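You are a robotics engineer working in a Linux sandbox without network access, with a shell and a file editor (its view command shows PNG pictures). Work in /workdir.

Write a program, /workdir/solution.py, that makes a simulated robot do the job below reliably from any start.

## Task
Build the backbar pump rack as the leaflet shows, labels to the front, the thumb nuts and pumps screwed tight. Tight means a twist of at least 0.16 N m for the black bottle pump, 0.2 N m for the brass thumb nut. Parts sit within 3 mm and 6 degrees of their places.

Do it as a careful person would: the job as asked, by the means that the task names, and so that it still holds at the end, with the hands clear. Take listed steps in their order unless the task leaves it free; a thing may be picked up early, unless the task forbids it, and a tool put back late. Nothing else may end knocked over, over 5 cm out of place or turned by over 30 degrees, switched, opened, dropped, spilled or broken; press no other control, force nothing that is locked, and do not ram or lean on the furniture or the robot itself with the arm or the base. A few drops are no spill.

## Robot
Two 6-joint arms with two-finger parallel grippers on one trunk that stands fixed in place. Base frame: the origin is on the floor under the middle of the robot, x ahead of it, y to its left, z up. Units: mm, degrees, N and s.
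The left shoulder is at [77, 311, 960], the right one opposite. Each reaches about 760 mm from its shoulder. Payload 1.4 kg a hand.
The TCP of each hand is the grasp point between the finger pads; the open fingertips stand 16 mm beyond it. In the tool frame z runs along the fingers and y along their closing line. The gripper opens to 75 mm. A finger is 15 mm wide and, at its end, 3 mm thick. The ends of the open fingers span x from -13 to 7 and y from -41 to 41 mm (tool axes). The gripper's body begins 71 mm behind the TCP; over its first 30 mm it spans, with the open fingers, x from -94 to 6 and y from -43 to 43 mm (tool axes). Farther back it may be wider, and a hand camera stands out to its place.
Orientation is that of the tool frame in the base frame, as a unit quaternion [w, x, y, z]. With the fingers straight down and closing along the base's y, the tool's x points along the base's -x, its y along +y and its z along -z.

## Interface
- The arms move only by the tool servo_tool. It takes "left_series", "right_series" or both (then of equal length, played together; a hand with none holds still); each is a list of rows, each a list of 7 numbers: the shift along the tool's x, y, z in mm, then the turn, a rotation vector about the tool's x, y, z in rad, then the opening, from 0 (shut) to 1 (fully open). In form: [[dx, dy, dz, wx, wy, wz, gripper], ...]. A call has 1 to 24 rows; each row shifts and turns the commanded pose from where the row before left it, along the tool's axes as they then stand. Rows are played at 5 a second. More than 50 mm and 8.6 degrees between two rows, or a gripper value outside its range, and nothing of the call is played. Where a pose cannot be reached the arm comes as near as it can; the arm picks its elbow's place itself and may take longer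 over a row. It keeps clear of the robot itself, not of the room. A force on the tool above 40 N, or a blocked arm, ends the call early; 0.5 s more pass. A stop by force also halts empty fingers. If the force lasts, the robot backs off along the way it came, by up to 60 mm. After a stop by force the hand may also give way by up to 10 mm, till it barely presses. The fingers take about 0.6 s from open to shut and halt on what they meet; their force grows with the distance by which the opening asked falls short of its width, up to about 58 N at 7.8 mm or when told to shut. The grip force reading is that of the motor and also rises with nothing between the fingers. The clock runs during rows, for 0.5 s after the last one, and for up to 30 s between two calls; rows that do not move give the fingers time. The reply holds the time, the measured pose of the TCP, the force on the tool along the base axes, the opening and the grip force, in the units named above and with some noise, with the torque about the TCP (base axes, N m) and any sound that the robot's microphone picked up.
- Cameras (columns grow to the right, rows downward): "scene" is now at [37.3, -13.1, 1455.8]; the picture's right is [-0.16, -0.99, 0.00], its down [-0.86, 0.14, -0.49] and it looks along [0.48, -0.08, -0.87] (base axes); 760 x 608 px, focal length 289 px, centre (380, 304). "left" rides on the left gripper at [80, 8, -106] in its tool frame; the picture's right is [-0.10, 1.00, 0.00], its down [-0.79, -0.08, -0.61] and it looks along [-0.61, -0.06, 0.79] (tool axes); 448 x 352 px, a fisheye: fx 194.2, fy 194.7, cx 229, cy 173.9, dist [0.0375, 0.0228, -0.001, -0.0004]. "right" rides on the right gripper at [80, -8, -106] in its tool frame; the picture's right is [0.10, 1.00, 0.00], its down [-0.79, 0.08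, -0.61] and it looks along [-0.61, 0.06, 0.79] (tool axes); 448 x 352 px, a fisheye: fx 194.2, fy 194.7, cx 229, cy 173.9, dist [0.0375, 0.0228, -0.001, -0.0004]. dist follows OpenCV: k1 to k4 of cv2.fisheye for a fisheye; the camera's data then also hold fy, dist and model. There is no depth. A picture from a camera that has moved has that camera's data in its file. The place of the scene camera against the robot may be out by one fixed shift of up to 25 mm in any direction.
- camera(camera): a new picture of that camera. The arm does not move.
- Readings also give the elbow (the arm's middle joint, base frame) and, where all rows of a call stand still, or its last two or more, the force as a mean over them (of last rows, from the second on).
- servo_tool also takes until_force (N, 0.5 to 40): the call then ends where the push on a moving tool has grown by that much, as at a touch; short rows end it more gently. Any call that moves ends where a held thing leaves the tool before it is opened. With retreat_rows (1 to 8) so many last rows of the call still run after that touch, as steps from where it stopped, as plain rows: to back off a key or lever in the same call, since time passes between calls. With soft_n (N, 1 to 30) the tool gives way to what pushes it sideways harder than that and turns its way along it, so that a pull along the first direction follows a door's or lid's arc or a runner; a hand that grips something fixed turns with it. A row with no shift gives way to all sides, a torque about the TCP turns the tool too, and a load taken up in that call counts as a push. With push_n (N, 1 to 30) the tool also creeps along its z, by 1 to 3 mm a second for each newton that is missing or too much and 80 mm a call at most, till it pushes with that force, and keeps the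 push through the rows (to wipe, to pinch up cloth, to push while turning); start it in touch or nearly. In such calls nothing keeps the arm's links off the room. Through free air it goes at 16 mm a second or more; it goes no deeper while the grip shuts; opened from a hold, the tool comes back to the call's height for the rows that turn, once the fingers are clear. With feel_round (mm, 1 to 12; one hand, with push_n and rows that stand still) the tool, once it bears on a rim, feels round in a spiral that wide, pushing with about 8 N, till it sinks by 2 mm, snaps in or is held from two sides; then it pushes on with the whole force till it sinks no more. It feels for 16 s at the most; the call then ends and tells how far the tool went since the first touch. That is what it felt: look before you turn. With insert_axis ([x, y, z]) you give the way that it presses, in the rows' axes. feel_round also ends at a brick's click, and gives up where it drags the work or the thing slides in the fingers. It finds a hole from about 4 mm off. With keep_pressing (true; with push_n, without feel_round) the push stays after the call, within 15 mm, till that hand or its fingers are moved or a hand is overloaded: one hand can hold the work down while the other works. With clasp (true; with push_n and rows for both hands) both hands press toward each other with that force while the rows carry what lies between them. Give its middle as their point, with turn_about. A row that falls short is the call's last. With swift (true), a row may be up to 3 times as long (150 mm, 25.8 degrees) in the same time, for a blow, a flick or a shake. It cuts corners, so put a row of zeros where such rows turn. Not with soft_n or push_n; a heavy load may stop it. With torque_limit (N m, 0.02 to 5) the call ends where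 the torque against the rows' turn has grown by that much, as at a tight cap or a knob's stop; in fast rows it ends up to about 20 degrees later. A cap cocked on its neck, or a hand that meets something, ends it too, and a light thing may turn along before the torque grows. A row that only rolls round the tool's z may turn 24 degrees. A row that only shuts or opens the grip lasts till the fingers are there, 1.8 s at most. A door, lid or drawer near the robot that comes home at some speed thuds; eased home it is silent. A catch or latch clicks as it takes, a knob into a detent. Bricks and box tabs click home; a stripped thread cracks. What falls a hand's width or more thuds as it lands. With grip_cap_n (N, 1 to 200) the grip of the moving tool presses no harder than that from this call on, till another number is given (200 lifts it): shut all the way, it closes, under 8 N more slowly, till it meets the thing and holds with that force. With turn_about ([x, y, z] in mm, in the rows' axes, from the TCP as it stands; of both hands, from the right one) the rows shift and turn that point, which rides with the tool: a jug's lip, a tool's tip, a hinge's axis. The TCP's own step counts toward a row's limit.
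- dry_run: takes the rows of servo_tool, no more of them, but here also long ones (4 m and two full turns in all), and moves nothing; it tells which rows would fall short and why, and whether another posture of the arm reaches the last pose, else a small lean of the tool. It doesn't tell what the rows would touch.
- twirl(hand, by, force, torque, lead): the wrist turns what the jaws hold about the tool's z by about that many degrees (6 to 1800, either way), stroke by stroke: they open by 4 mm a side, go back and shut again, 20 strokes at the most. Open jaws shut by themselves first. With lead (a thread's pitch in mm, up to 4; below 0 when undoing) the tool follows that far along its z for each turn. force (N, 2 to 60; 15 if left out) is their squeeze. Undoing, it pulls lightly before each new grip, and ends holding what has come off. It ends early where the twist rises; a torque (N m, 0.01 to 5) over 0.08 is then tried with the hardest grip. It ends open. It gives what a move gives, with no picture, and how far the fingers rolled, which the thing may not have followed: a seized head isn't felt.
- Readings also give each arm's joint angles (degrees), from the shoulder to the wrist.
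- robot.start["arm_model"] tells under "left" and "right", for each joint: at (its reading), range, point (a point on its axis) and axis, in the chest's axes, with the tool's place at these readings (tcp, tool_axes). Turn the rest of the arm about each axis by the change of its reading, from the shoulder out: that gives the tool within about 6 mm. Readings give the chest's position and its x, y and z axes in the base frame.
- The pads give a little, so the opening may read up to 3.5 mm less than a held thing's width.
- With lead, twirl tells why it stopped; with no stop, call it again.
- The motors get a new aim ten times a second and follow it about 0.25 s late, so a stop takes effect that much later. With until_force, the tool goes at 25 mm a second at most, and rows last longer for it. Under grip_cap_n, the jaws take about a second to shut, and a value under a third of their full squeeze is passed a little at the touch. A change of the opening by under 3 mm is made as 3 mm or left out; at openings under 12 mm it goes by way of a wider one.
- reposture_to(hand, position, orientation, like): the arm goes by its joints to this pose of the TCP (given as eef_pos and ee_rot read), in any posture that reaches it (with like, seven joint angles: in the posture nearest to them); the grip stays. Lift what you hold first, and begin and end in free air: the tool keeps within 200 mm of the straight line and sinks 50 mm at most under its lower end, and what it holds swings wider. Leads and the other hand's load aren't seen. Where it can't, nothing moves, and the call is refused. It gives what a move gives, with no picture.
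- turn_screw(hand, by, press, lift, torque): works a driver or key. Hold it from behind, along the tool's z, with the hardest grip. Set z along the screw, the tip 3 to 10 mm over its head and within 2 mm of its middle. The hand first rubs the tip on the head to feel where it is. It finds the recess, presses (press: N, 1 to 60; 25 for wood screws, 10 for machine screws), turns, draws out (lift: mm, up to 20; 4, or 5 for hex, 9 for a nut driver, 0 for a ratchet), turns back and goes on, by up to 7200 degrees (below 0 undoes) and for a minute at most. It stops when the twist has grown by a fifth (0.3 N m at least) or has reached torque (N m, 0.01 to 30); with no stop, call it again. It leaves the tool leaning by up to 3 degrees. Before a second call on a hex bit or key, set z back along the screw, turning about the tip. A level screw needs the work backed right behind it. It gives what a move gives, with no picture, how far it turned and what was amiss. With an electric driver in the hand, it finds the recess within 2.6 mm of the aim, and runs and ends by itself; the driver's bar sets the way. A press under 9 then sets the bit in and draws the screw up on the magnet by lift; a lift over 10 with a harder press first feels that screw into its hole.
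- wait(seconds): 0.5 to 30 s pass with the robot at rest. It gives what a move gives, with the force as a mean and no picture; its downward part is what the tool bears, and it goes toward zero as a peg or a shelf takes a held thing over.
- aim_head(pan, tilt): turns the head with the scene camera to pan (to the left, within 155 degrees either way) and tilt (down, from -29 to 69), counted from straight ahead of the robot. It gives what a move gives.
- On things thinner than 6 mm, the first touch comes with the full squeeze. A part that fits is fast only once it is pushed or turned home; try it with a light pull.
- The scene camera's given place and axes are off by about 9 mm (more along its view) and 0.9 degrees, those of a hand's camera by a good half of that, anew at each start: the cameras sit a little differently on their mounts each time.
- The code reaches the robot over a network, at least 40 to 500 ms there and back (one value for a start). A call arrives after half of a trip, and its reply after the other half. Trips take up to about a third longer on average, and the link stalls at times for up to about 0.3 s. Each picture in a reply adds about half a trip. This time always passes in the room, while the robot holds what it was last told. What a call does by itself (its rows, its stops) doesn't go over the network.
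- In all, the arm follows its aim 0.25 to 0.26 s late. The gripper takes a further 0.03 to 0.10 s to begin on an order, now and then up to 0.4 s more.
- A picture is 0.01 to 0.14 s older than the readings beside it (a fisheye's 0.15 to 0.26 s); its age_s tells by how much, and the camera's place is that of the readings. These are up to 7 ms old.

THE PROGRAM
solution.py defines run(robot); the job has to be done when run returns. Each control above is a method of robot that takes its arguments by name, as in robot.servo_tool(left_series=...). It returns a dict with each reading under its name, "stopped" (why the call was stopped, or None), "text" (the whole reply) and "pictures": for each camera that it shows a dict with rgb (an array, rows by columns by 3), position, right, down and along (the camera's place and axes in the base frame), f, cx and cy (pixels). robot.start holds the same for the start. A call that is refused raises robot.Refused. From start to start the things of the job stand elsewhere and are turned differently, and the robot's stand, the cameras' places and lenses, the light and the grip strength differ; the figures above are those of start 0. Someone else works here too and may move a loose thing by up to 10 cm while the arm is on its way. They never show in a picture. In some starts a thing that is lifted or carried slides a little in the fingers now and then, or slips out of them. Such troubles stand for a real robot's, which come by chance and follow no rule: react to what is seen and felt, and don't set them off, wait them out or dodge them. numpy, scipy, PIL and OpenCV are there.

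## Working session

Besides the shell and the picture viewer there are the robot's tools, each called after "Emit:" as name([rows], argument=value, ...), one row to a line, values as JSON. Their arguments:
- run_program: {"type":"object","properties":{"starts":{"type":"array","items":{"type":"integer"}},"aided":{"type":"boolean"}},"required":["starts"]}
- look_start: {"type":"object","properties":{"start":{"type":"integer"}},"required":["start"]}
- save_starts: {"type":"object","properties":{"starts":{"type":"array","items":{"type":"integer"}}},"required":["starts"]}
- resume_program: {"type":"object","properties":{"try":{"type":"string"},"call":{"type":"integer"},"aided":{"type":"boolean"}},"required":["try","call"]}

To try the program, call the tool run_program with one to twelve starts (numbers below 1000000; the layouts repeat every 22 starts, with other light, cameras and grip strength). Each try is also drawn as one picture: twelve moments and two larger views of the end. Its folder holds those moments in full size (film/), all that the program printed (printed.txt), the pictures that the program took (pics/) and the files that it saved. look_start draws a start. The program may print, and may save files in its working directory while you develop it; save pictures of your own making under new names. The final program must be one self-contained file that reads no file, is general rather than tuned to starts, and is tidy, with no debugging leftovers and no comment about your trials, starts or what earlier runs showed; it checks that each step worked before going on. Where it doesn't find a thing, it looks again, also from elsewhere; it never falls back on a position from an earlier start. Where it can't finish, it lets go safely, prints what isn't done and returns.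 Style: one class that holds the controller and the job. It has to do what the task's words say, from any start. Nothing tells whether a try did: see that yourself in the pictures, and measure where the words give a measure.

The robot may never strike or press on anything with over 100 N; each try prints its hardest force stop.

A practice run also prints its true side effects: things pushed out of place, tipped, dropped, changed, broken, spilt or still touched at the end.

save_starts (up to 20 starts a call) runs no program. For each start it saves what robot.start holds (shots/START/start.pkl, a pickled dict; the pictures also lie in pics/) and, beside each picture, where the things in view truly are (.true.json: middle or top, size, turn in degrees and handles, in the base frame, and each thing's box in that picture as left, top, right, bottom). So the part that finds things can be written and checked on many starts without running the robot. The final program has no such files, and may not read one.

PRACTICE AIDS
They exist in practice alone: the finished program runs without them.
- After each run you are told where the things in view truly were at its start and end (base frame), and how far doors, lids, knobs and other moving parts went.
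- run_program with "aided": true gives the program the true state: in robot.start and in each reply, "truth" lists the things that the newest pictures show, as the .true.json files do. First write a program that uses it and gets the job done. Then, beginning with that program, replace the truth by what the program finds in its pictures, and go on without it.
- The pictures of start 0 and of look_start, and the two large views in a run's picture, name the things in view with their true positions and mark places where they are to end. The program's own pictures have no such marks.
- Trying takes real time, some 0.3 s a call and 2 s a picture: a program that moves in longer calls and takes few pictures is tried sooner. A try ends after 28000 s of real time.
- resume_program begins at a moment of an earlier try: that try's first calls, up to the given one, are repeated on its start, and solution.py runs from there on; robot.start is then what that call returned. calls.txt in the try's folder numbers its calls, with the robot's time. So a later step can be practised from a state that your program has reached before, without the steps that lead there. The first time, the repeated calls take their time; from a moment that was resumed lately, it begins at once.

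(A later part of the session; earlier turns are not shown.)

```bash
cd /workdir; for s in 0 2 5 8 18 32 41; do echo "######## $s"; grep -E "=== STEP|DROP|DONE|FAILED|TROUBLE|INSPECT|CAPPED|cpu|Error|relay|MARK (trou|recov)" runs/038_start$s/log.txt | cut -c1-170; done
```

```text
######## 0
=== STEP 0 ['purple bottle']
DROP purple bottle row 6 of 7 at [-87.7  72.   52.2]
60 133 TROUBLE dropped on purpose
MARK trouble 1 0 call 60
INSPECT purple bottle True at [-146.   74.   52.] base [428.  37. 787.] lean 60 <430 40 791 y85 t59>
INSPECT purple tag True at [-175.   66.   22.] base [398.  29. 758.] lean 13 <401 32 763 y-95 t15>
MARK recovered 1 1 call 114
114 247 relay 8.1 [-70.84 195.74   0.     0.     0.    60.  ]
INSPECT purple bottle True at [-69. 196.  62.] base [506. 158. 796.] lean 1 <506 161 801 y-30 t0>
DONE 404 purple bottle <617 37 809 y-89 t0> <574 -35 801 y-90 t0>
=== STEP 1 ['orange bottle']
DROP orange bottle row 4 of 20 at [  1.72 362.69 165.87]
206 445 TROUBLE dropped on purpose
MARK trouble 2 0 call 206
INSPECT orange bottle True at [-73. 468.  26.] base [503. 430. 760.] lean 89 <503 431 765 y-141 t90>
MARK recovered 2 1 call 253
253 534 relay 8.92 [-115.84 -134.26    0.     -0.     -0.   -180.  ]
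INSPECT orange bottle True at [-116. -136.   61.] base [ 457. -173.  796.] lean 0 <459 -171 801 y91 t0>
DONE 685 orange bottle <617 -35 809 y91 t0> <574 -35 801 y-90 t0>
=== STEP 2 ['green bottle']
318 685 relay 9.15 [-130.84  -89.26    0.      0.      0.     30.  ]
DROP green bottle row 4 of 10 at [-83.54 -86.29  57.73]
372 804 TROUBLE dropped on purpose
MARK trouble 3 0 call 372
INSPECT green bottle True at [-221.  -69.   25.] base [ 352. -106.  762.] lean 89 <355 -103 764 y-100 t90>
MARK recovered 3 1 call 419
419 894 relay 8.74 [-175.84 -389.26    0.      0.      0.     90.  ]
INSPECT green bottle True at [-177. -390.   62.] base [ 395. -427.  799.] lean 0 <399 -425 801 y0 t0>
DONE 1038 green bottle <617 -107 809 y91 t0> <574 -35 801 y-90 t0>
=== STEP 3 ['keeper']
DROP keeper row 9 of 19 at [ -36.98 -124.76  182.68]
503 1072 TROUBLE dropped on purpose
MARK trouble 4 0 call 503
INSPECT keeper True at [-133. -152.   13.] base [ 439. -190.  748.] lean 5 <443 -187 750 y19 t5>
MARK recovered 4 1 call 550
550 1183 relay -6.24 None
DONE 1275 keeper <617 -36 850 y-90 t0> <574 -35 801 y-90 t0>
=== STEP 4 ['nut 1', 'nut 2']
DROP nut 1 row 12 of 22 at [-47.95  -7.1  122.59]
626 1321 TROUBLE dropped on purpose
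MARK trouble 5 0 call 626
INSPECT nut 1 True at [-66. -25.  26.] base [507. -63. 760.] lean 0 <510 -60 766 y-37 t0>
MARK recovered 5 1 call 693
711 1467 TROUBLE the nut 1 is not in the fingers as it was
MARK trouble 5 1 call 711
INSPECT nut 1 True at [-68. -24.  26.] base [505. -62. 761.] lean 0 <507 -59 766 y-38 t0>
MARK recovered 5 2 call 772
794 1615 TROUBLE the nut 1 is not in the fingers as it was
MARK trouble 5 2 call 794
INSPECT nut 1 True at [-67. -25.  26.] base [506. -63. 761.] lean 0 <509 -60 766 y-38 t0>
MARK recovered 5 3 call 864
CAPPED
cpu 270.93 robot 1750.7 calls 873 rss 441 wall 2900.85
######## 2
=== STEP 0 ['purple bottle']
DROP purple bottle row 16 of 28 at [-65.7   93.09 120.51]
57 134 TROUBLE dropped on purpose
MARK trouble 1 0 call 57
INSPECT purple bottle True at [-20. 167.  29.] base [502. 176. 765.] lean 95 <506 181 769 y90 t95>
MARK recovered 1 1 call 105
105 233 relay -6.83 [-196.21 -348.19   23.2   -80.93   46.72  -46.72]
INSPECT purple bottle True at [-142. -313.   25.] base [ 377. -303.  762.] lean 91 <380 -297 764 y34 t90>
140 331 relay 9.04 [-22.98  45.26   6.61  -0.    -0.02  -0.07]
INSPECT purple bottle True at [-23.  48.  70.] base [498.  57. 806.] lean 0 <502 63 809 y-89 t0>
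DONE 466 purple bottle <567 87 809 y-90 t0> <524 15 801 y-90 t0>
=== STEP 1 ['orange bottle']
DROP orange bottle row 12 of 13 at [-22.89  -0.25  52.07]
220 500 TROUBLE dropped on purpose
MARK trouble 2 0 call 220
INSPECT orange bottle True at [-27.   3.  69.] base [494.  12. 806.] lean 0 <498 17 809 y88 t0>
MARK recovered 2 1 call 267
DONE 660 orange bottle <567 15 809 y91 t0> <524 15 801 y-90 t0>
=== STEP 2 ['green bottle']
DROP green bottle row 16 of 19 at [-35.54 -61.42  78.26]
317 696 TROUBLE dropped on purpose
MARK trouble 3 0 call 317
INSPECT green bottle True at [ -5. -95.  66.] base [516. -86. 802.] lean 44 <519 -81 807 y75 t44>
MARK recovered 3 1 call 365
365 792 relay 9.08 [-115.98 -409.19    0.      0.      0.    120.  ]
INSPECT green bottle True at [-115. -407.   62.] base [ 404. -397.  799.] lean 1 <410 -393 801 y32 t0>
DONE 938 green bottle <567 -57 809 y91 t0> <524 15 801 y-90 t0>
=== STEP 3 ['keeper']
DROP keeper row 17 of 21 at [-20.98 -14.98 180.89]
445 976 TROUBLE dropped on purpose
MARK trouble 4 0 call 445
INSPECT keeper True at [-33. -14.  17.] base [487.  -5. 754.] lean 22 <491 0 758 y82 t158>
MARK recovered 4 1 call 492
492 1088 relay -inf None
492 1088 TROUBLE no grip takes the keeper to its place
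MARK trouble 4 1 call 492
MARK recovered 4 2 call 533
533 1175 relay -17.83 None
DONE 1225 keeper <567 15 850 y90 t180> <524 15 801 y-90 t0>
=== STEP 4 ['nut 1', 'nut 2']
DROP nut 1 row 11 of 19 at [-36.69 -49.39 155.46]
578 1265 TROUBLE dropped on purpose
MARK trouble 5 0 call 578
INSPECT nut 1 True at [-27.  16.   9.] base [494.  25. 746.] lean 0 <498 30 754 y-7 t180>
MARK recovered 5 1 call 625
625 1361 relay 6.39 [-130.98  -94.19    0.      0.      0.     30.  ]
DONE 1491 nut 2 <567 138 865 y9 t0> <524 15 801 y-90 t0>
=== STEP 5 ['nut 1', 'nut 2']
677 1491 relay -inf None
677 1491 TROUBLE no grip takes the nut 1 to its place
MARK trouble 6 0 call 677
MARK recovered 6 1 call 717
717 1594 relay -inf None
717 1594 TROUBLE no grip takes the nut 1 to its place
MARK trouble 6 1 call 717
MARK recovered 6 2 call 757
757 1695 relay -inf None
757 1695 TROUBLE no grip takes the nut 1 to its place
MARK trouble 6 2 call 757
CAPPED
cpu 419.14 robot 1752.8 calls 775 rss 523 wall 2694.63
######## 5
=== STEP 0 ['purple bottle']
DROP purple bottle row 34 of 35 at [-22.7  72.   52.2]
60 144 TROUBLE dropped on purpose
MARK trouble 1 0 call 60
INSPECT purple bottle True at [-26.  66.  70.] base [552.  38. 806.] lean 0 <550 31 809 y84 t0>
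MARK recovered 1 1 call 107
DONE 304 purple bottle <617 37 809 y89 t0> <574 -35 801 y-90 t0>
=== STEP 1 ['orange bottle']
DROP orange bottle row 24 of 26 at [-87.63   0.41  60.96]
156 339 TROUBLE dropped on purpose
MARK trouble 2 0 call 156
INSPECT orange bottle True at [-138.  -48.   49.] base [441. -77. 786.] lean 68 <437 -83 789 y100 t68>
MARK recovered 2 1 call 204
204 439 relay 8.17 [-104.47 -418.32    0.      0.      0.    -90.  ]
INSPECT orange bottle True at [-107. -415.   61.] base [ 474. -444.  799.] lean 0 <467 -450 801 y180 t0>
DONE 601 orange bottle <617 -35 809 y-90 t0> <574 -35 801 y-90 t0>
=== STEP 2 ['green bottle']
DROP green bottle row 5 of 14 at [-86.18 117.71  94.22]
293 638 TROUBLE dropped on purpose
MARK trouble 3 0 call 293
INSPECT green bottle True at [-39. 227.  27.] base [538. 199. 763.] lean 90 <537 191 767 y-27 t88>
MARK recovered 3 1 call 341
341 740 relay -3.32 [-179.47  314.68   23.2    69.28  -69.28   69.28]
353 782 TROUBLE no free way for the left hand
MARK trouble 3 1 call 353
419 921 TROUBLE the green bottle can't be set down
MARK trouble 3 2 call 419
483 1042 TROUBLE the green bottle can't be set down
MARK trouble 3 3 call 483
INSPECT green bottle True at [-174.  256.   25.] base [403. 227. 763.] lean 91 <403 220 764 y-178 t90>
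MARK recovered 3 4 call 541
541 1153 relay 9.08 [ -22.66  -44.99    6.69    0.19   -0.02 -179.97]
INSPECT green bottle True at [-21. -47.  69.] base [558. -75. 805.] lean 0 <554 -83 809 y-89 t0>
DONE 1311 green bottle <617 -108 809 y-90 t0> <574 -35 801 y-90 t0>
=== STEP 3 ['keeper']
DROP keeper row 4 of 15 at [ -18.82 -184.6   176.59]
627 1345 TROUBLE dropped on purpose
MARK trouble 4 0 call 627
INSPECT keeper True at [ -21. -182.   16.] base [ 558. -210.  752.] lean 0 <553 -217 756 y-1 t0>
MARK recovered 4 1 call 674
DONE 1524 keeper <617 -35 850 y90 t0> <574 -35 801 y-90 t0>
=== STEP 4 ['nut 1', 'nut 2']
701 1524 relay 7.38 [-22.52  45.     7.31  -0.1   -0.64  59.68]
DROP nut 1 row 7 of 11 at [ 11.6   87.8  167.29]
743 1626 TROUBLE dropped on purpose
MARK trouble 5 0 call 743
INSPECT nut 1 True at [-23.  80.  15.] base [554.  51. 751.] lean 180 <552 45 754 y-162 t180>
MARK recovered 5 1 call 790
790 1724 relay 5.16 [-179.47  322.68   12.7   -69.28   69.28   69.28]
CAPPED
cpu 294.48 robot 1758.8 calls 792 rss 611 wall 2664.49
######## 8
=== STEP 0 ['purple bottle']
DROP purple bottle row 3 of 10 at [-15.03 175.87  55.92]
60 152 TROUBLE dropped on purpose
MARK trouble 1 0 call 60
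INSPECT purple bottle True at [ 96. 192.  24.] base [626. 206. 756.] lean 91 <621 206 764 y-88 t90>
MARK recovered 1 1 call 107
107 257 relay -11.84 [-23.18  58.02  30.32  69.37 -69.27  69.28]
INSPECT purple bottle True at [-22.  -2.  32.] base [508.  12. 765.] lean 90 <503 13 772 y-180 t90>
140 346 relay 6.77 [  15.35 -323.21    0.      0.      0.     90.  ]
INSPECT purple bottle True at [  15. -325.   62.] base [ 545. -311.  795.] lean 0 <540 -310 801 y-179 t0>
DONE 595 purple bottle <567 87 809 y-90 t0> <524 15 801 y-90 t0>
=== STEP 1 ['orange bottle']
DROP orange bottle row 17 of 21 at [-29.56   4.28 111.38]
270 643 TROUBLE dropped on purpose
MARK trouble 2 0 call 270
INSPECT orange bottle True at [-25.   4.  69.] base [506.  18. 803.] lean 0 <499 19 809 y106 t0>
MARK recovered 2 1 call 317
DONE 823 orange bottle <567 15 809 y92 t0> <524 15 801 y-90 t0>
=== STEP 2 ['green bottle']
DROP green bottle row 18 of 21 at [-94.11 -66.82  83.7 ]
368 868 TROUBLE dropped on purpose
MARK trouble 3 0 call 368
INSPECT green bottle True at [-126.  -18.   55.] base [405.  -3. 789.] lean 62 <400 -2 795 y-126 t62>
INSPECT purple tag True at [-128.   38.   21.] base [402.  53. 756.] lean 13 <396 53 763 y-100 t15>
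INSPECT orange tag True at [-149.  -34.   23.] base [381. -19. 758.] lean 15 <376 -18 763 y-100 t15>
MARK recovered 3 1 call 430
430 1029 relay 9.37 [  90.35 -338.21    0.      0.      0.    -30.  ]
INSPECT green bottle True at [  94. -337.   62.] base [ 624. -323.  794.] lean 0 <619 -323 801 y61 t0>
DONE 1194 green bottle <567 -57 809 y91 t0> <524 15 801 y-90 t0>
=== STEP 3 ['keeper']
DROP keeper row 18 of 19 at [-24.1   -0.43 155.99]
513 1239 TROUBLE dropped on purpose
MARK trouble 4 0 call 513
INSPECT keeper True at [-29.  -4.  18.] base [501.  10. 751.] lean 17 <496 11 757 y90 t19>
MARK recovered 4 1 call 563
563 1368 relay -28.52 None
DONE 1448 keeper <567 16 850 y90 t0> <524 15 801 y-90 t0>
=== STEP 4 ['nut 1', 'nut 2']
DROP nut 1 row 12 of 19 at [ -3.6  -9.1 162.2]
615 1493 TROUBLE dropped on purpose
MARK trouble 5 0 call 615
INSPECT nut 1 True at [-13. -27.  14.] base [517. -13. 747.] lean 0 <513 -13 754 y-35 t0>
MARK recovered 5 1 call 662
681 1646 TROUBLE the nut 1 has slid in the fingers
MARK trouble 5 1 call 681
CAPPED
cpu 235.54 robot 1751.0 calls 732 rss 429 wall 2492.99
######## 18
=== STEP 0 ['purple bottle']
DROP purple bottle row 8 of 36 at [-78.47 335.25 196.81]
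59 128 TROUBLE dropped on purpose
MARK trouble 1 0 call 59
MARK recovered 1 1 call 101
101 199 TROUBLE the purple bottle is not in sight
MARK trouble 1 1 call 101
MARK recovered 1 2 call 141
141 281 TROUBLE the purple bottle is not in sight
MARK trouble 1 2 call 141
MARK recovered 1 3 call 181
181 360 TROUBLE the purple bottle is not in sight
MARK trouble 1 3 call 181
MARK recovered 1 4 call 221
221 440 TROUBLE the purple bottle is not in sight
MARK trouble 1 4 call 221
FAILED 
=== STEP 1 ['orange bottle']
DROP orange bottle row 9 of 21 at [ 36.57 104.25 151.39]
240 491 TROUBLE dropped on purpose
MARK trouble 1 0 call 240
INSPECT orange bottle True at [-29.  25.  31.] base [ 490. -364.  769.] lean 89 <485 -357 772 y-87 t90>
MARK recovered 1 1 call 287
287 577 relay 9.58 [  49.59 -354.76    0.     -0.     -0.   -180.  ]
INSPECT orange bottle True at [  52. -352.   62.] base [ 276. -685.  802.] lean 1 <274 -681 801 y-136 t0>
DONE 711 orange bottle <518 -425 809 y-134 t0> <487 -395 801 y-135 t0>
=== STEP 2 ['green bottle']
DROP green bottle row 9 of 16 at [-101.97   16.43   66.4 ]
370 745 TROUBLE dropped on purpose
MARK trouble 2 0 call 370
INSPECT green bottle True at [-72.  14.  43.] base [ 452. -342.  782.] lean 86 <447 -335 784 y-45 t87>
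MARK recovered 2 1 call 417
417 834 relay 1.98 [-174.41 -404.99   23.2   -87.75   23.51  -23.51]
INSPECT green bottle True at [-147. -351.   24.] base [ 138. -542.  765.] lean 90 <135 -539 764 y-164 t90>
448 916 relay 8.83 [  49.59 -354.76    0.      0.      0.    -60.  ]
INSPECT green bottle True at [  49. -357.   61.] base [ 271. -686.  802.] lean 0 <269 -682 801 y-17 t0>
DONE 1042 green bottle <466 -477 809 y45 t0> <487 -395 801 y-135 t0>
=== STEP 3 ['keeper']
DROP keeper row 18 of 19 at [-23.24   0.35 153.56]
528 1078 TROUBLE dropped on purpose
MARK trouble 3 0 call 528
INSPECT keeper True at [-28.   0.  16.] base [ 473. -383.  754.] lean 16 <468 -375 757 y45 t18>
MARK recovered 3 1 call 576
576 1183 relay -inf None
576 1183 TROUBLE no grip takes the keeper to its place
MARK trouble 3 1 call 576
MARK recovered 3 2 call 616
616 1265 relay -inf None
616 1265 TROUBLE no grip takes the keeper to its place
MARK trouble 3 2 call 616
MARK recovered 3 3 call 656
656 1338 relay -inf None
656 1338 TROUBLE no grip takes the keeper to its place
MARK trouble 3 3 call 656
MARK recovered 3 4 call 696
696 1411 relay -inf None
696 1411 TROUBLE no grip takes the keeper to its place
MARK trouble 3 4 call 696
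FAILED 
cpu 284.91 robot 1421.9 calls 698 rss 441 wall 2240.15
######## 32
=== STEP 0 ['purple bottle']
DROP purple bottle row 21 of 26 at [-84.99  68.13 142.22]
61 155 TROUBLE dropped on purpose
MARK trouble 1 0 call 61
INSPECT purple bottle True at [-139.   43.   49.] base [380. -48. 787.] lean 62 <386 -42 788 y79 t63>
INSPECT orange tag True at [-174.   45.   24.] base [344. -46. 762.] lean 16 <351 -38 763 y-101 t15>
MARK recovered 1 1 call 119
119 287 relay 8.93 [  14.53 -253.85    0.      0.      0.    -90.  ]
INSPECT purple bottle True at [  14. -254.   61.] base [ 530. -347.  796.] lean 0 <539 -339 801 y-179 t0>
DONE 447 purple bottle <567 -13 809 y-89 t0> <524 -85 801 y-90 t0>
=== STEP 1 ['orange bottle']
DROP orange bottle row 26 of 27 at [-88.85   0.04  52.49]
206 499 TROUBLE dropped on purpose
MARK trouble 2 0 call 206
INSPECT orange bottle True at [-206.  -18.   23.] base [ 312. -109.  763.] lean 90 <320 -103 764 y-102 t90>
MARK recovered 2 1 call 253
253 604 relay 6.38 [ -23.06  -44.99    6.92   -0.04   -0.11 -179.97]
INSPECT orange bottle True at [-18. -44.  68.] base [ 500. -137.  804.] lean 0 <506 -129 809 y90 t0>
DONE 750 orange bottle <567 -85 809 y91 t0> <524 -85 801 y-90 t0>
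=== STEP 2 ['green bottle']
DROP green bottle row 5 of 18 at [-75.76 127.95  85.78]
332 786 TROUBLE dropped on purpose
MARK trouble 3 0 call 332
INSPECT green bottle True at [-101.  215.   37.] base [419. 123. 774.] lean 80 <425 129 776 y-138 t81>
MARK recovered 3 1 call 380
380 897 relay -8.81 [-120.47  -71.85   23.2   -69.28  -69.28  -69.28]
INSPECT green bottle True at [-119.  -11.   25.] base [ 399. -103.  763.] lean 93 <406 -97 764 y-179 t90>
416 995 relay 9.42 [  74.53 -403.85    0.      0.      0.    150.  ]
INSPECT green bottle True at [  76. -404.   63.] base [ 590. -498.  797.] lean 0 <601 -490 801 y61 t0>
462 1110 TROUBLE the green bottle has slid in the fingers
MARK trouble 3 1 call 462
INSPECT green bottle True at [  79. -404.   62.] base [ 593. -498.  796.] lean 0 <603 -491 801 y64 t0>
MARK recovered 3 2 call 520
DONE 1298 green bottle <566 -157 809 y90 t0> <524 -85 801 y-90 t0>
=== STEP 3 ['keeper']
DROP keeper row 21 of 22 at [-23.95   0.74 157.  ]
572 1346 TROUBLE dropped on purpose
MARK trouble 4 0 call 572
INSPECT keeper True at [-29.  -1.  17.] base [488. -93. 753.] lean 19 <496 -86 757 y90 t19>
MARK recovered 4 1 call 619
619 1475 relay -inf None
619 1475 TROUBLE no grip takes the keeper to its place
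MARK trouble 4 1 call 619
MARK recovered 4 2 call 660
660 1571 relay -inf None
660 1571 TROUBLE no grip takes the keeper to its place
MARK trouble 4 2 call 660
MARK recovered 4 3 call 700
700 1655 relay -inf None
700 1655 TROUBLE no grip takes the keeper to its place
MARK trouble 4 3 call 700
MARK recovered 4 4 call 740
740 1740 relay -inf None
740 1740 TROUBLE no grip takes the keeper to its place
MARK trouble 4 4 call 740
FAILED 
cpu 261.37 robot 1748.3 calls 742 rss 455 wall 2468.94
######## 41
=== STEP 0 ['purple bottle']
DROP purple bottle row 17 of 23 at [ 50.15  61.68 172.77]
61 138 TROUBLE dropped on purpose
MARK trouble 1 0 call 61
INSPECT purple bottle True at [13. 72. 58.] base [526. 197. 794.] lean 64 <538 187 798 y-90 t64>
MARK recovered 1 1 call 111
111 238 relay 9.29 [-57.62 204.24   0.     0.     0.   -90.  ]
INSPECT purple bottle True at [-56. 208.  61.] base [453. 332. 799.] lean 0 <468 323 801 y180 t0>
DONE 394 purple bottle <567 187 809 y-89 t0> <524 115 801 y-90 t0>
=== STEP 1 ['orange bottle']
DROP orange bottle row 3 of 16 at [-13.88 184.04 107.78]
199 426 TROUBLE dropped on purpose
MARK trouble 2 0 call 199
INSPECT orange bottle True at [ 22. 188.  61.] base [532. 313. 797.] lean 0 <546 304 801 y-117 t0>
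MARK recovered 2 1 call 246
DONE 584 orange bottle <567 115 809 y91 t0> <524 115 801 y-90 t0>
=== STEP 2 ['green bottle']
DROP green bottle row 18 of 24 at [-21.43 -72.5  170.1 ]
297 622 TROUBLE dropped on purpose
MARK trouble 3 0 call 297
INSPECT green bottle True at [-21. -58.  70.] base [494.  66. 807.] lean 0 <505 57 809 y-91 t0>
MARK recovered 3 1 call 344
DONE 784 green bottle <567 43 809 y-90 t0> <524 115 801 y-90 t0>
=== STEP 3 ['keeper']
DROP keeper row 4 of 23 at [ -12.13 -176.15  198.43]
400 829 TROUBLE dropped on purpose
MARK trouble 4 0 call 400
INSPECT keeper True at [ -10. -176.   16.] base [506. -52. 754.] lean 0 <514 -61 756 y-7 t0>
MARK recovered 4 1 call 449
DONE 1026 keeper <568 115 850 y-90 t0> <524 115 801 y-90 t0>
=== STEP 4 ['nut 1', 'nut 2']
DROP nut 1 row 12 of 17 at [ 15.72  37.05 163.43]
503 1064 TROUBLE dropped on purpose
MARK trouble 5 0 call 503
INSPECT nut 1 True at [-0. 11. 20.] base [513. 136. 757.] lean 91 <524 126 760 y-114 t90>
MARK recovered 5 1 call 550
550 1157 relay -inf None
550 1157 TROUBLE no grip takes the nut 1 to its place
MARK trouble 5 1 call 550
MARK recovered 5 2 call 590
590 1261 relay -inf None
590 1261 TROUBLE no grip takes the nut 1 to its place
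MARK trouble 5 2 call 590
INSPECT green tag True at [-161.   76.   20.] base [351. 198. 760.] lean 0 <364 191 763 y-88 t0>
MARK recovered 5 3 call 636
636 1378 relay -inf None
636 1378 TROUBLE no grip takes the nut 1 to its place
MARK trouble 5 3 call 636
MARK recovered 5 4 call 676
676 1480 relay -inf None
676 1480 TROUBLE no grip takes the nut 1 to its place
MARK trouble 5 4 call 676
FAILED 
=== STEP 5 ['nut 1', 'nut 2']
678 1512 relay -inf None
678 1512 TROUBLE no grip takes the nut 1 to its place
MARK trouble 5 0 call 678
MARK recovered 5 1 call 721
721 1613 relay -inf None
721 1613 TROUBLE no grip takes the nut 1 to its place
MARK trouble 5 1 call 721
MARK recovered 5 2 call 761
761 1712 relay -inf None
761 1712 TROUBLE no grip takes the nut 1 to its place
MARK trouble 5 2 call 761
CAPPED
cpu 613.8 robot 1752.8 calls 769 rss 581 wall 2919.27
```

```bash
cd /workdir && for s in 1 3 7 14 16; do echo "######## $s"; grep -E "=== STEP|DROP|DONE|FAILED|TROUBLE|INSPECT|CAPPED|cpu|Error|relay" runs/038_start$s/log.txt | cut -c1-150; done
```

```text
######## 1
=== STEP 2 ['green bottle']
DONE 166 green bottle <517 -107 809 y89 t0> <474 -35 801 y-90 t0>
=== STEP 1 ['orange bottle']
DONE 228 orange bottle <517 -35 809 y-91 t0> <474 -35 801 y-90 t0>
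=== STEP 11 ['purple tag']
DROP purple tag row 4 of 8 at [-90.31  89.94  63.06]
127 259 TROUBLE dropped on purpose
INSPECT purple tag True at [-90.  94.  14.] base [371.  59. 754.] lean 47 <383 60 752 y-91 t53>
174 357 relay 4.61 [-154.02  369.21    0.      0.      0.    120.  ]
186 391 TROUBLE the fingers missed the purple tag
INSPECT purple tag True at [-91.  93.  12.] base [370.  59. 751.] lean 58 <383 59 752 y-90 t53>
235 488 relay 2.52 [-124.02 -335.79    0.     -0.     -0.   -120.  ]
INSPECT purple tag True at [-135. -349.    2.] base [ 327. -384.  742.] lean 90 <339 -384 742 y149 t90>
278 592 TROUBLE the fingers missed the purple tag
INSPECT purple tag True at [-171. -410.    2.] base [ 291. -445.  743.] lean 90 <301 -436 742 y149 t90>
326 685 relay -9.52 [-145.02 -380.2     2.3    46.72  -80.93   46.72]
341 724 TROUBLE the fingers missed the purple tag
INSPECT purple tag True at [-176. -408.    2.] base [ 287. -443.  743.] lean 90 <298 -443 742 y148 t90>
DONE 867 purple tag <409 38 766 y-90 t0> <474 -35 801 y-90 t0>
=== STEP 12 ['orange tag']
DROP orange tag row 2 of 7 at [-100.88   -2.37   37.04]
435 912 TROUBLE dropped on purpose
INSPECT orange tag True at [-110.   -3.   18.] base [351. -38. 758.] lean 0 <365 -39 758 y-94 t0>
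DONE 1055 orange tag <409 -35 766 y-90 t0> <474 -35 801 y-90 t0>
=== STEP 7 ['pump 1', 'pump 2', 'pump 3']
DROP pump 3 row 5 of 22 at [-52.44 226.81 237.58]
531 1102 TROUBLE dropped on purpose
INSPECT pump 3 True at [-23. 140.  20.] base [438. 105. 758.] lean 91 <451 105 759 y83 t90>
578 1200 relay -19.05 [-117.68  214.21   16.    -25.36  -94.64   69.28]
INSPECT pump 3 True at [-93. 223.  14.] base [368. 188. 753.] lean 90 <382 188 753 y-58 t89>
612 1286 relay 1.58 [-87.17 282.94 102.91  -0.    -0.   -59.85]
624 1317 TROUBLE something holds the left arm up
INSPECT pump 3 True at [-93. 223.  14.] base [368. 188. 754.] lean 90 <382 188 753 y-58 t89>
672 1416 relay 1.75 [-87.17 282.94 102.91  -0.    -0.   -59.85]
684 1451 TROUBLE something holds the left arm up
INSPECT pump 3 True at [-93. 223.  14.] base [368. 188. 754.] lean 90 <382 188 753 y-58 t89>
732 1547 relay 1.74 [-87.17 282.94 102.91  -0.    -0.   -59.85]
INSPECT pump 3 True at [-92. 290.  76.] base [370. 255. 816.] lean 0 <383 255 816 y-149 t0>
DONE 1694 pump 3 <510 -34 839 y-90 t0> <516 -34 809 y-90 t0>
=== STEP 6 ['pump 1', 'pump 2', 'pump 3']
DROP pump 1 row 5 of 17 at [ 43.89 157.56 247.79]
820 1734 TROUBLE dropped on purpose
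CAPPED
cpu 234.55 robot 1750.5 calls 829 rss 498 wall 2540.64
######## 3
=== STEP 2 ['green bottle']
DONE 190 green bottle <567 -57 809 y91 t0> <524 15 801 y-90 t0>
=== STEP 1 ['orange bottle']
DONE 255 orange bottle <567 15 809 y90 t0> <524 15 801 y-90 t0>
=== STEP 6 ['pump 1', 'pump 2', 'pump 3']
DROP pump 3 row 5 of 23 at [-47.74 223.41 229.99]
125 300 TROUBLE dropped on purpose
INSPECT pump 3 True at [-64. 188.   9.] base [456. 205. 744.] lean 82 <458 204 750 y-23 t85>
172 413 relay 3.05 [-87.12 282.93 103.35   0.     0.    89.93]
INSPECT pump 3 True at [-88. 276.  75.] base [434. 294. 811.] lean 0 <436 292 816 y-4 t0>
DONE 567 pump 3 <561 -56 839 y-90 t0> <567 -56 809 y90 t0>
=== STEP 11 ['purple tag']
DROP purple tag row 6 of 8 at [-65.03  71.58  53.83]
251 609 TROUBLE dropped on purpose
INSPECT purple tag True at [-48.  73.  17.] base [474.  91. 753.] lean 116 <477 88 758 y-90 t116>
298 722 relay -inf None
298 722 TROUBLE no grip takes the purple tag to its place
339 823 relay -inf None
339 823 TROUBLE no grip takes the purple tag to its place
379 917 relay -inf None
379 917 TROUBLE no grip takes the purple tag to its place
419 1008 relay -inf None
419 1008 TROUBLE no grip takes the purple tag to its place
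FAILED 
=== STEP 9 ['pan']
DROP pan row 15 of 25 at [-115.35  -71.71  175.59]
439 1065 TROUBLE dropped on purpose
INSPECT pan True at [ 338. -307.   24.] base [ 859. -289.  752.] lean 23 <456 -68 8 y-52 t0>
485 1196 relay -inf None
485 1196 TROUBLE no grip takes the pan to its place
528 1291 relay -inf None
528 1291 TROUBLE no grip takes the pan to its place
568 1378 relay -inf None
568 1378 TROUBLE no grip takes the pan to its place
608 1465 relay -inf None
608 1465 TROUBLE no grip takes the pan to its place
FAILED 
=== STEP 12 ['orange tag']
DROP orange tag row 4 of 10 at [-108.    -35.68   63.5 ]
628 1515 TROUBLE dropped on purpose
INSPECT orange tag True at [-95. -28.   8.] base [426. -10. 744.] lean 73 <430 -13 747 y-84 t76>
676 1628 relay -2.74 [-187.68  310.72    2.3   -69.28  -69.28  -69.28]
INSPECT orange tag True at [-183.  333.    2.] base [338. 350. 740.] lean 90 <342 349 742 y-1 t90>
CAPPED
cpu 222.42 robot 1750.3 calls 720 rss 421 wall 2380.17
######## 7
=== STEP 2 ['green bottle']
DONE 150 green bottle <617 -7 809 y-91 t0> <574 65 801 y-90 t0>
=== STEP 1 ['orange bottle']
DONE 207 orange bottle <617 65 809 y-90 t0> <574 65 801 y-90 t0>
=== STEP 12 ['orange tag']
DROP orange tag row 1 of 12 at [-153.72  -81.89   59.54]
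126 244 TROUBLE dropped on purpose
INSPECT orange tag True at [-158.  -84.   23.] base [405. -26. 760.] lean 0 <417 -19 763 y-103 t0>
DONE 388 orange tag <509 65 766 y-91 t0> <574 65 801 y-90 t0>
=== STEP 11 ['purple tag']
DROP purple tag row 1 of 8 at [-137.43   -6.96   61.14]
219 417 TROUBLE dropped on purpose
INSPECT purple tag True at [-143.  -15.   21.] base [421.  43. 758.] lean 14 <433 50 763 y-103 t15>
DONE 551 purple tag <510 137 766 y-90 t0> <574 65 801 y-90 t0>
=== STEP 7 ['pump 1', 'pump 2', 'pump 3']
DROP pump 3 row 10 of 16 at [-23.23  96.96 243.24]
312 589 TROUBLE dropped on purpose
INSPECT pump 3 True at [-78.  91.  22.] base [487. 148. 756.] lean 95 <498 155 761 y169 t94>
359 683 relay -14.9 [-177.38  327.51   16.    -87.75  -23.51  -23.51]
375 728 TROUBLE the pump 3 is not in the fingers as it was
INSPECT pump 3 True at [-172.  171.   14.] base [393. 229. 749.] lean 89 <403 237 753 y154 t89>
433 842 relay -10.41 [-177.38  327.51   16.    -87.75  -23.51  -23.51]
445 876 TROUBLE the pump 3 is not in the fingers as it was
INSPECT pump 3 True at [-175.  172.   14.] base [390. 230. 750.] lean 90 <402 238 753 y152 t89>
503 976 relay -10.91 [-177.38  327.51   16.    -87.75  -23.51  -23.51]
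INSPECT pump 3 True at [-181.  301.   14.] base [385. 358. 749.] lean 90 <396 366 753 y-180 t89>
541 1060 relay 3.23 [-87.57 283.54 103.25  -0.     0.   -60.24]
INSPECT pump 3 True at [-92. 288.  76.] base [475. 346. 810.] lean 0 <484 353 816 y-151 t0>
DONE 1193 pump 3 <612 66 839 y-91 t0> <618 66 809 y-90 t0>
=== STEP 9 ['pan']
DROP pan row 23 of 27 at [-32.71  -8.54  91.04]
630 1241 TROUBLE dropped on purpose
INSPECT pan True at [-33. -12.  23.] base [531.  45. 757.] lean 13 <544 52 763 y89 t11>
683 1346 relay 1.35 None
DONE 1422 pan <552 66 756 y90 t0> <574 65 801 y-90 t0>
=== STEP 10 ['grate']
DROP grate row 12 of 16 at [-42.18 -12.13 117.6 ]
750 1468 TROUBLE dropped on purpose
INSPECT grate True at [-26. -68.  42.] base [538. -11. 777.] lean 152 <559 29 765 y77 t177>
798 1571 relay -inf None
798 1571 TROUBLE no grip takes the grate to its place
846 1656 relay -inf None
846 1656 TROUBLE no grip takes the grate to its place
889 1727 relay -inf None
889 1727 TROUBLE no grip takes the grate to its place
CAPPED
cpu 244.91 robot 1752.3 calls 903 rss 466 wall 2573.36
######## 14
=== STEP 2 ['green bottle']
DONE 171 green bottle <567 -57 809 y89 t0> <524 15 801 y-90 t0>
=== STEP 1 ['orange bottle']
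DONE 230 orange bottle <568 14 809 y90 t0> <524 15 801 y-90 t0>
=== STEP 7 ['pump 1', 'pump 2', 'pump 3']
DROP pump 3 row 9 of 18 at [-28.04 147.28 249.6 ]
128 272 TROUBLE dropped on purpose
INSPECT pump 3 True at [-45. 107.  26.] base [488. 115. 761.] lean 90 <479 121 767 y177 t90>
175 376 relay -inf None
175 376 TROUBLE no grip takes the pump 1 to its place
216 470 relay -inf None
216 470 TROUBLE no grip takes the pump 1 to its place
256 547 relay -inf None
256 547 TROUBLE no grip takes the pump 1 to its place
296 626 relay -inf None
296 626 TROUBLE no grip takes the pump 1 to its place
FAILED 
=== STEP 11 ['purple tag']
298 634 relay -0.8 [-141.5   207.54    0.      0.      0.     30.  ]
323 683 relay -0.8 [-141.5   207.54    0.      0.      0.     30.  ]
349 731 relay -1.48 [-141.5   207.54    0.      0.      0.     30.  ]
372 776 relay -3.67 [-141.5   207.54    0.      0.      0.     30.  ]
401 832 relay -3.37 [-141.5   207.54    0.      0.      0.     30.  ]
428 887 relay -5.83 [-186.5   147.54    0.      0.      0.    -60.  ]
442 920 TROUBLE the fingers missed the purple tag
INSPECT purple tag True at [-156.  205.    2.] base [377. 214. 739.] lean 90 <368 219 742 y-61 t90>
491 1023 relay -12.09 [-186.5   285.54    2.3    69.28   69.28  -69.28]
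558 1167 TROUBLE the purple tag can't be set down
INSPECT purple tag True at [-185.  269.    3.] base [349. 278. 740.] lean 90 <340 283 742 y-89 t90>
617 1284 relay -12.96 [-186.5   249.54    2.3   -69.28   69.28   69.28]
685 1422 TROUBLE the purple tag can't be set down
INSPECT purple tag True at [-186.  268.    4.] base [348. 277. 740.] lean 90 <339 282 742 y91 t90>
755 1556 relay -13.52 [-186.5   249.54    2.3   -69.28   69.28   69.28]
INSPECT purple tag True at [-181.  266.    3.] base [353. 275. 739.] lean 90 <344 280 742 y-179 t90>
784 1617 relay -3.75 [-141.5   207.54    0.     -0.     -0.   -150.  ]
INSPECT purple tag True at [-144.  205.   18.] base [389. 214. 754.] lean 0 <381 220 758 y119 t0>
834 1724 relay -0.24 [-141.5   207.54    0.     -0.     -0.   -150.  ]
CAPPED
cpu 197.36 robot 1750.9 calls 844 rss 437 wall 2450.05
######## 16
=== STEP 2 ['green bottle']
DONE 153 green bottle <517 -7 809 y-91 t0> <474 65 801 y-90 t0>
=== STEP 1 ['orange bottle']
DONE 202 orange bottle <518 65 809 y90 t0> <474 65 801 y-90 t0>
=== STEP 6 ['pump 1', 'pump 2', 'pump 3']
DROP pump 3 row 4 of 24 at [-55.96 235.75 229.66]
121 238 TROUBLE dropped on purpose
INSPECT pump 3 True at [155. 152.  13.] base [624. 212. 743.] lean 87 <628 219 752 y180 t87>
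168 331 relay -14.39 [-182.99  300.28   16.     87.75  -23.51   23.51]
INSPECT pump 3 True at [-187.  328.   13.] base [282. 388. 749.] lean 86 <287 392 753 y-1 t89>
199 411 relay 5.53 [-86.48 282.93 103.35   0.     0.    90.04]
INSPECT pump 3 True at [-89. 276.  77.] base [381. 337. 811.] lean 0 <386 341 816 y-9 t0>
DONE 540 pump 3 <510 -6 839 y-89 t0> <516 -6 809 y-90 t0>
=== STEP 12 ['orange tag']
DROP orange tag row 4 of 7 at [-67.08   0.91  71.27]
281 573 TROUBLE dropped on purpose
INSPECT orange tag True at [-93. -20.   4.] base [376.  40. 739.] lean 90 <380 45 742 y-89 t90>
329 665 relay -6.6 [-128.99  354.69    2.3   -46.72  -80.93  -46.72]
INSPECT orange tag True at [-140.  369.    4.] base [329. 429. 739.] lean 90 <335 433 742 y-150 t90>
DONE 788 orange tag <409 64 766 y90 t0> <474 65 801 y-90 t0>
=== STEP 11 ['purple tag']
DROP purple tag row 7 of 13 at [-97.43  40.93 111.49]
410 819 TROUBLE dropped on purpose
INSPECT purple tag True at [-101.  -11.   25.] base [368.  50. 760.] lean 90 <373 55 765 y-38 t90>
DONE 956 purple tag <409 137 766 y90 t0> <474 65 801 y-90 t0>
=== STEP 9 ['pan']
482 956 TROUBLE no free way for the left hand
483 959 TROUBLE no free way for the left hand
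489 966 TROUBLE no free way for the left hand
495 972 TROUBLE no free way for the left hand
495 972 TROUBLE no free way for the left hand
FAILED 
FAILED free Traceback (most recent call last):
cpu 148.93 robot 972.3 calls 495 rss 440 wall 1458.94
```

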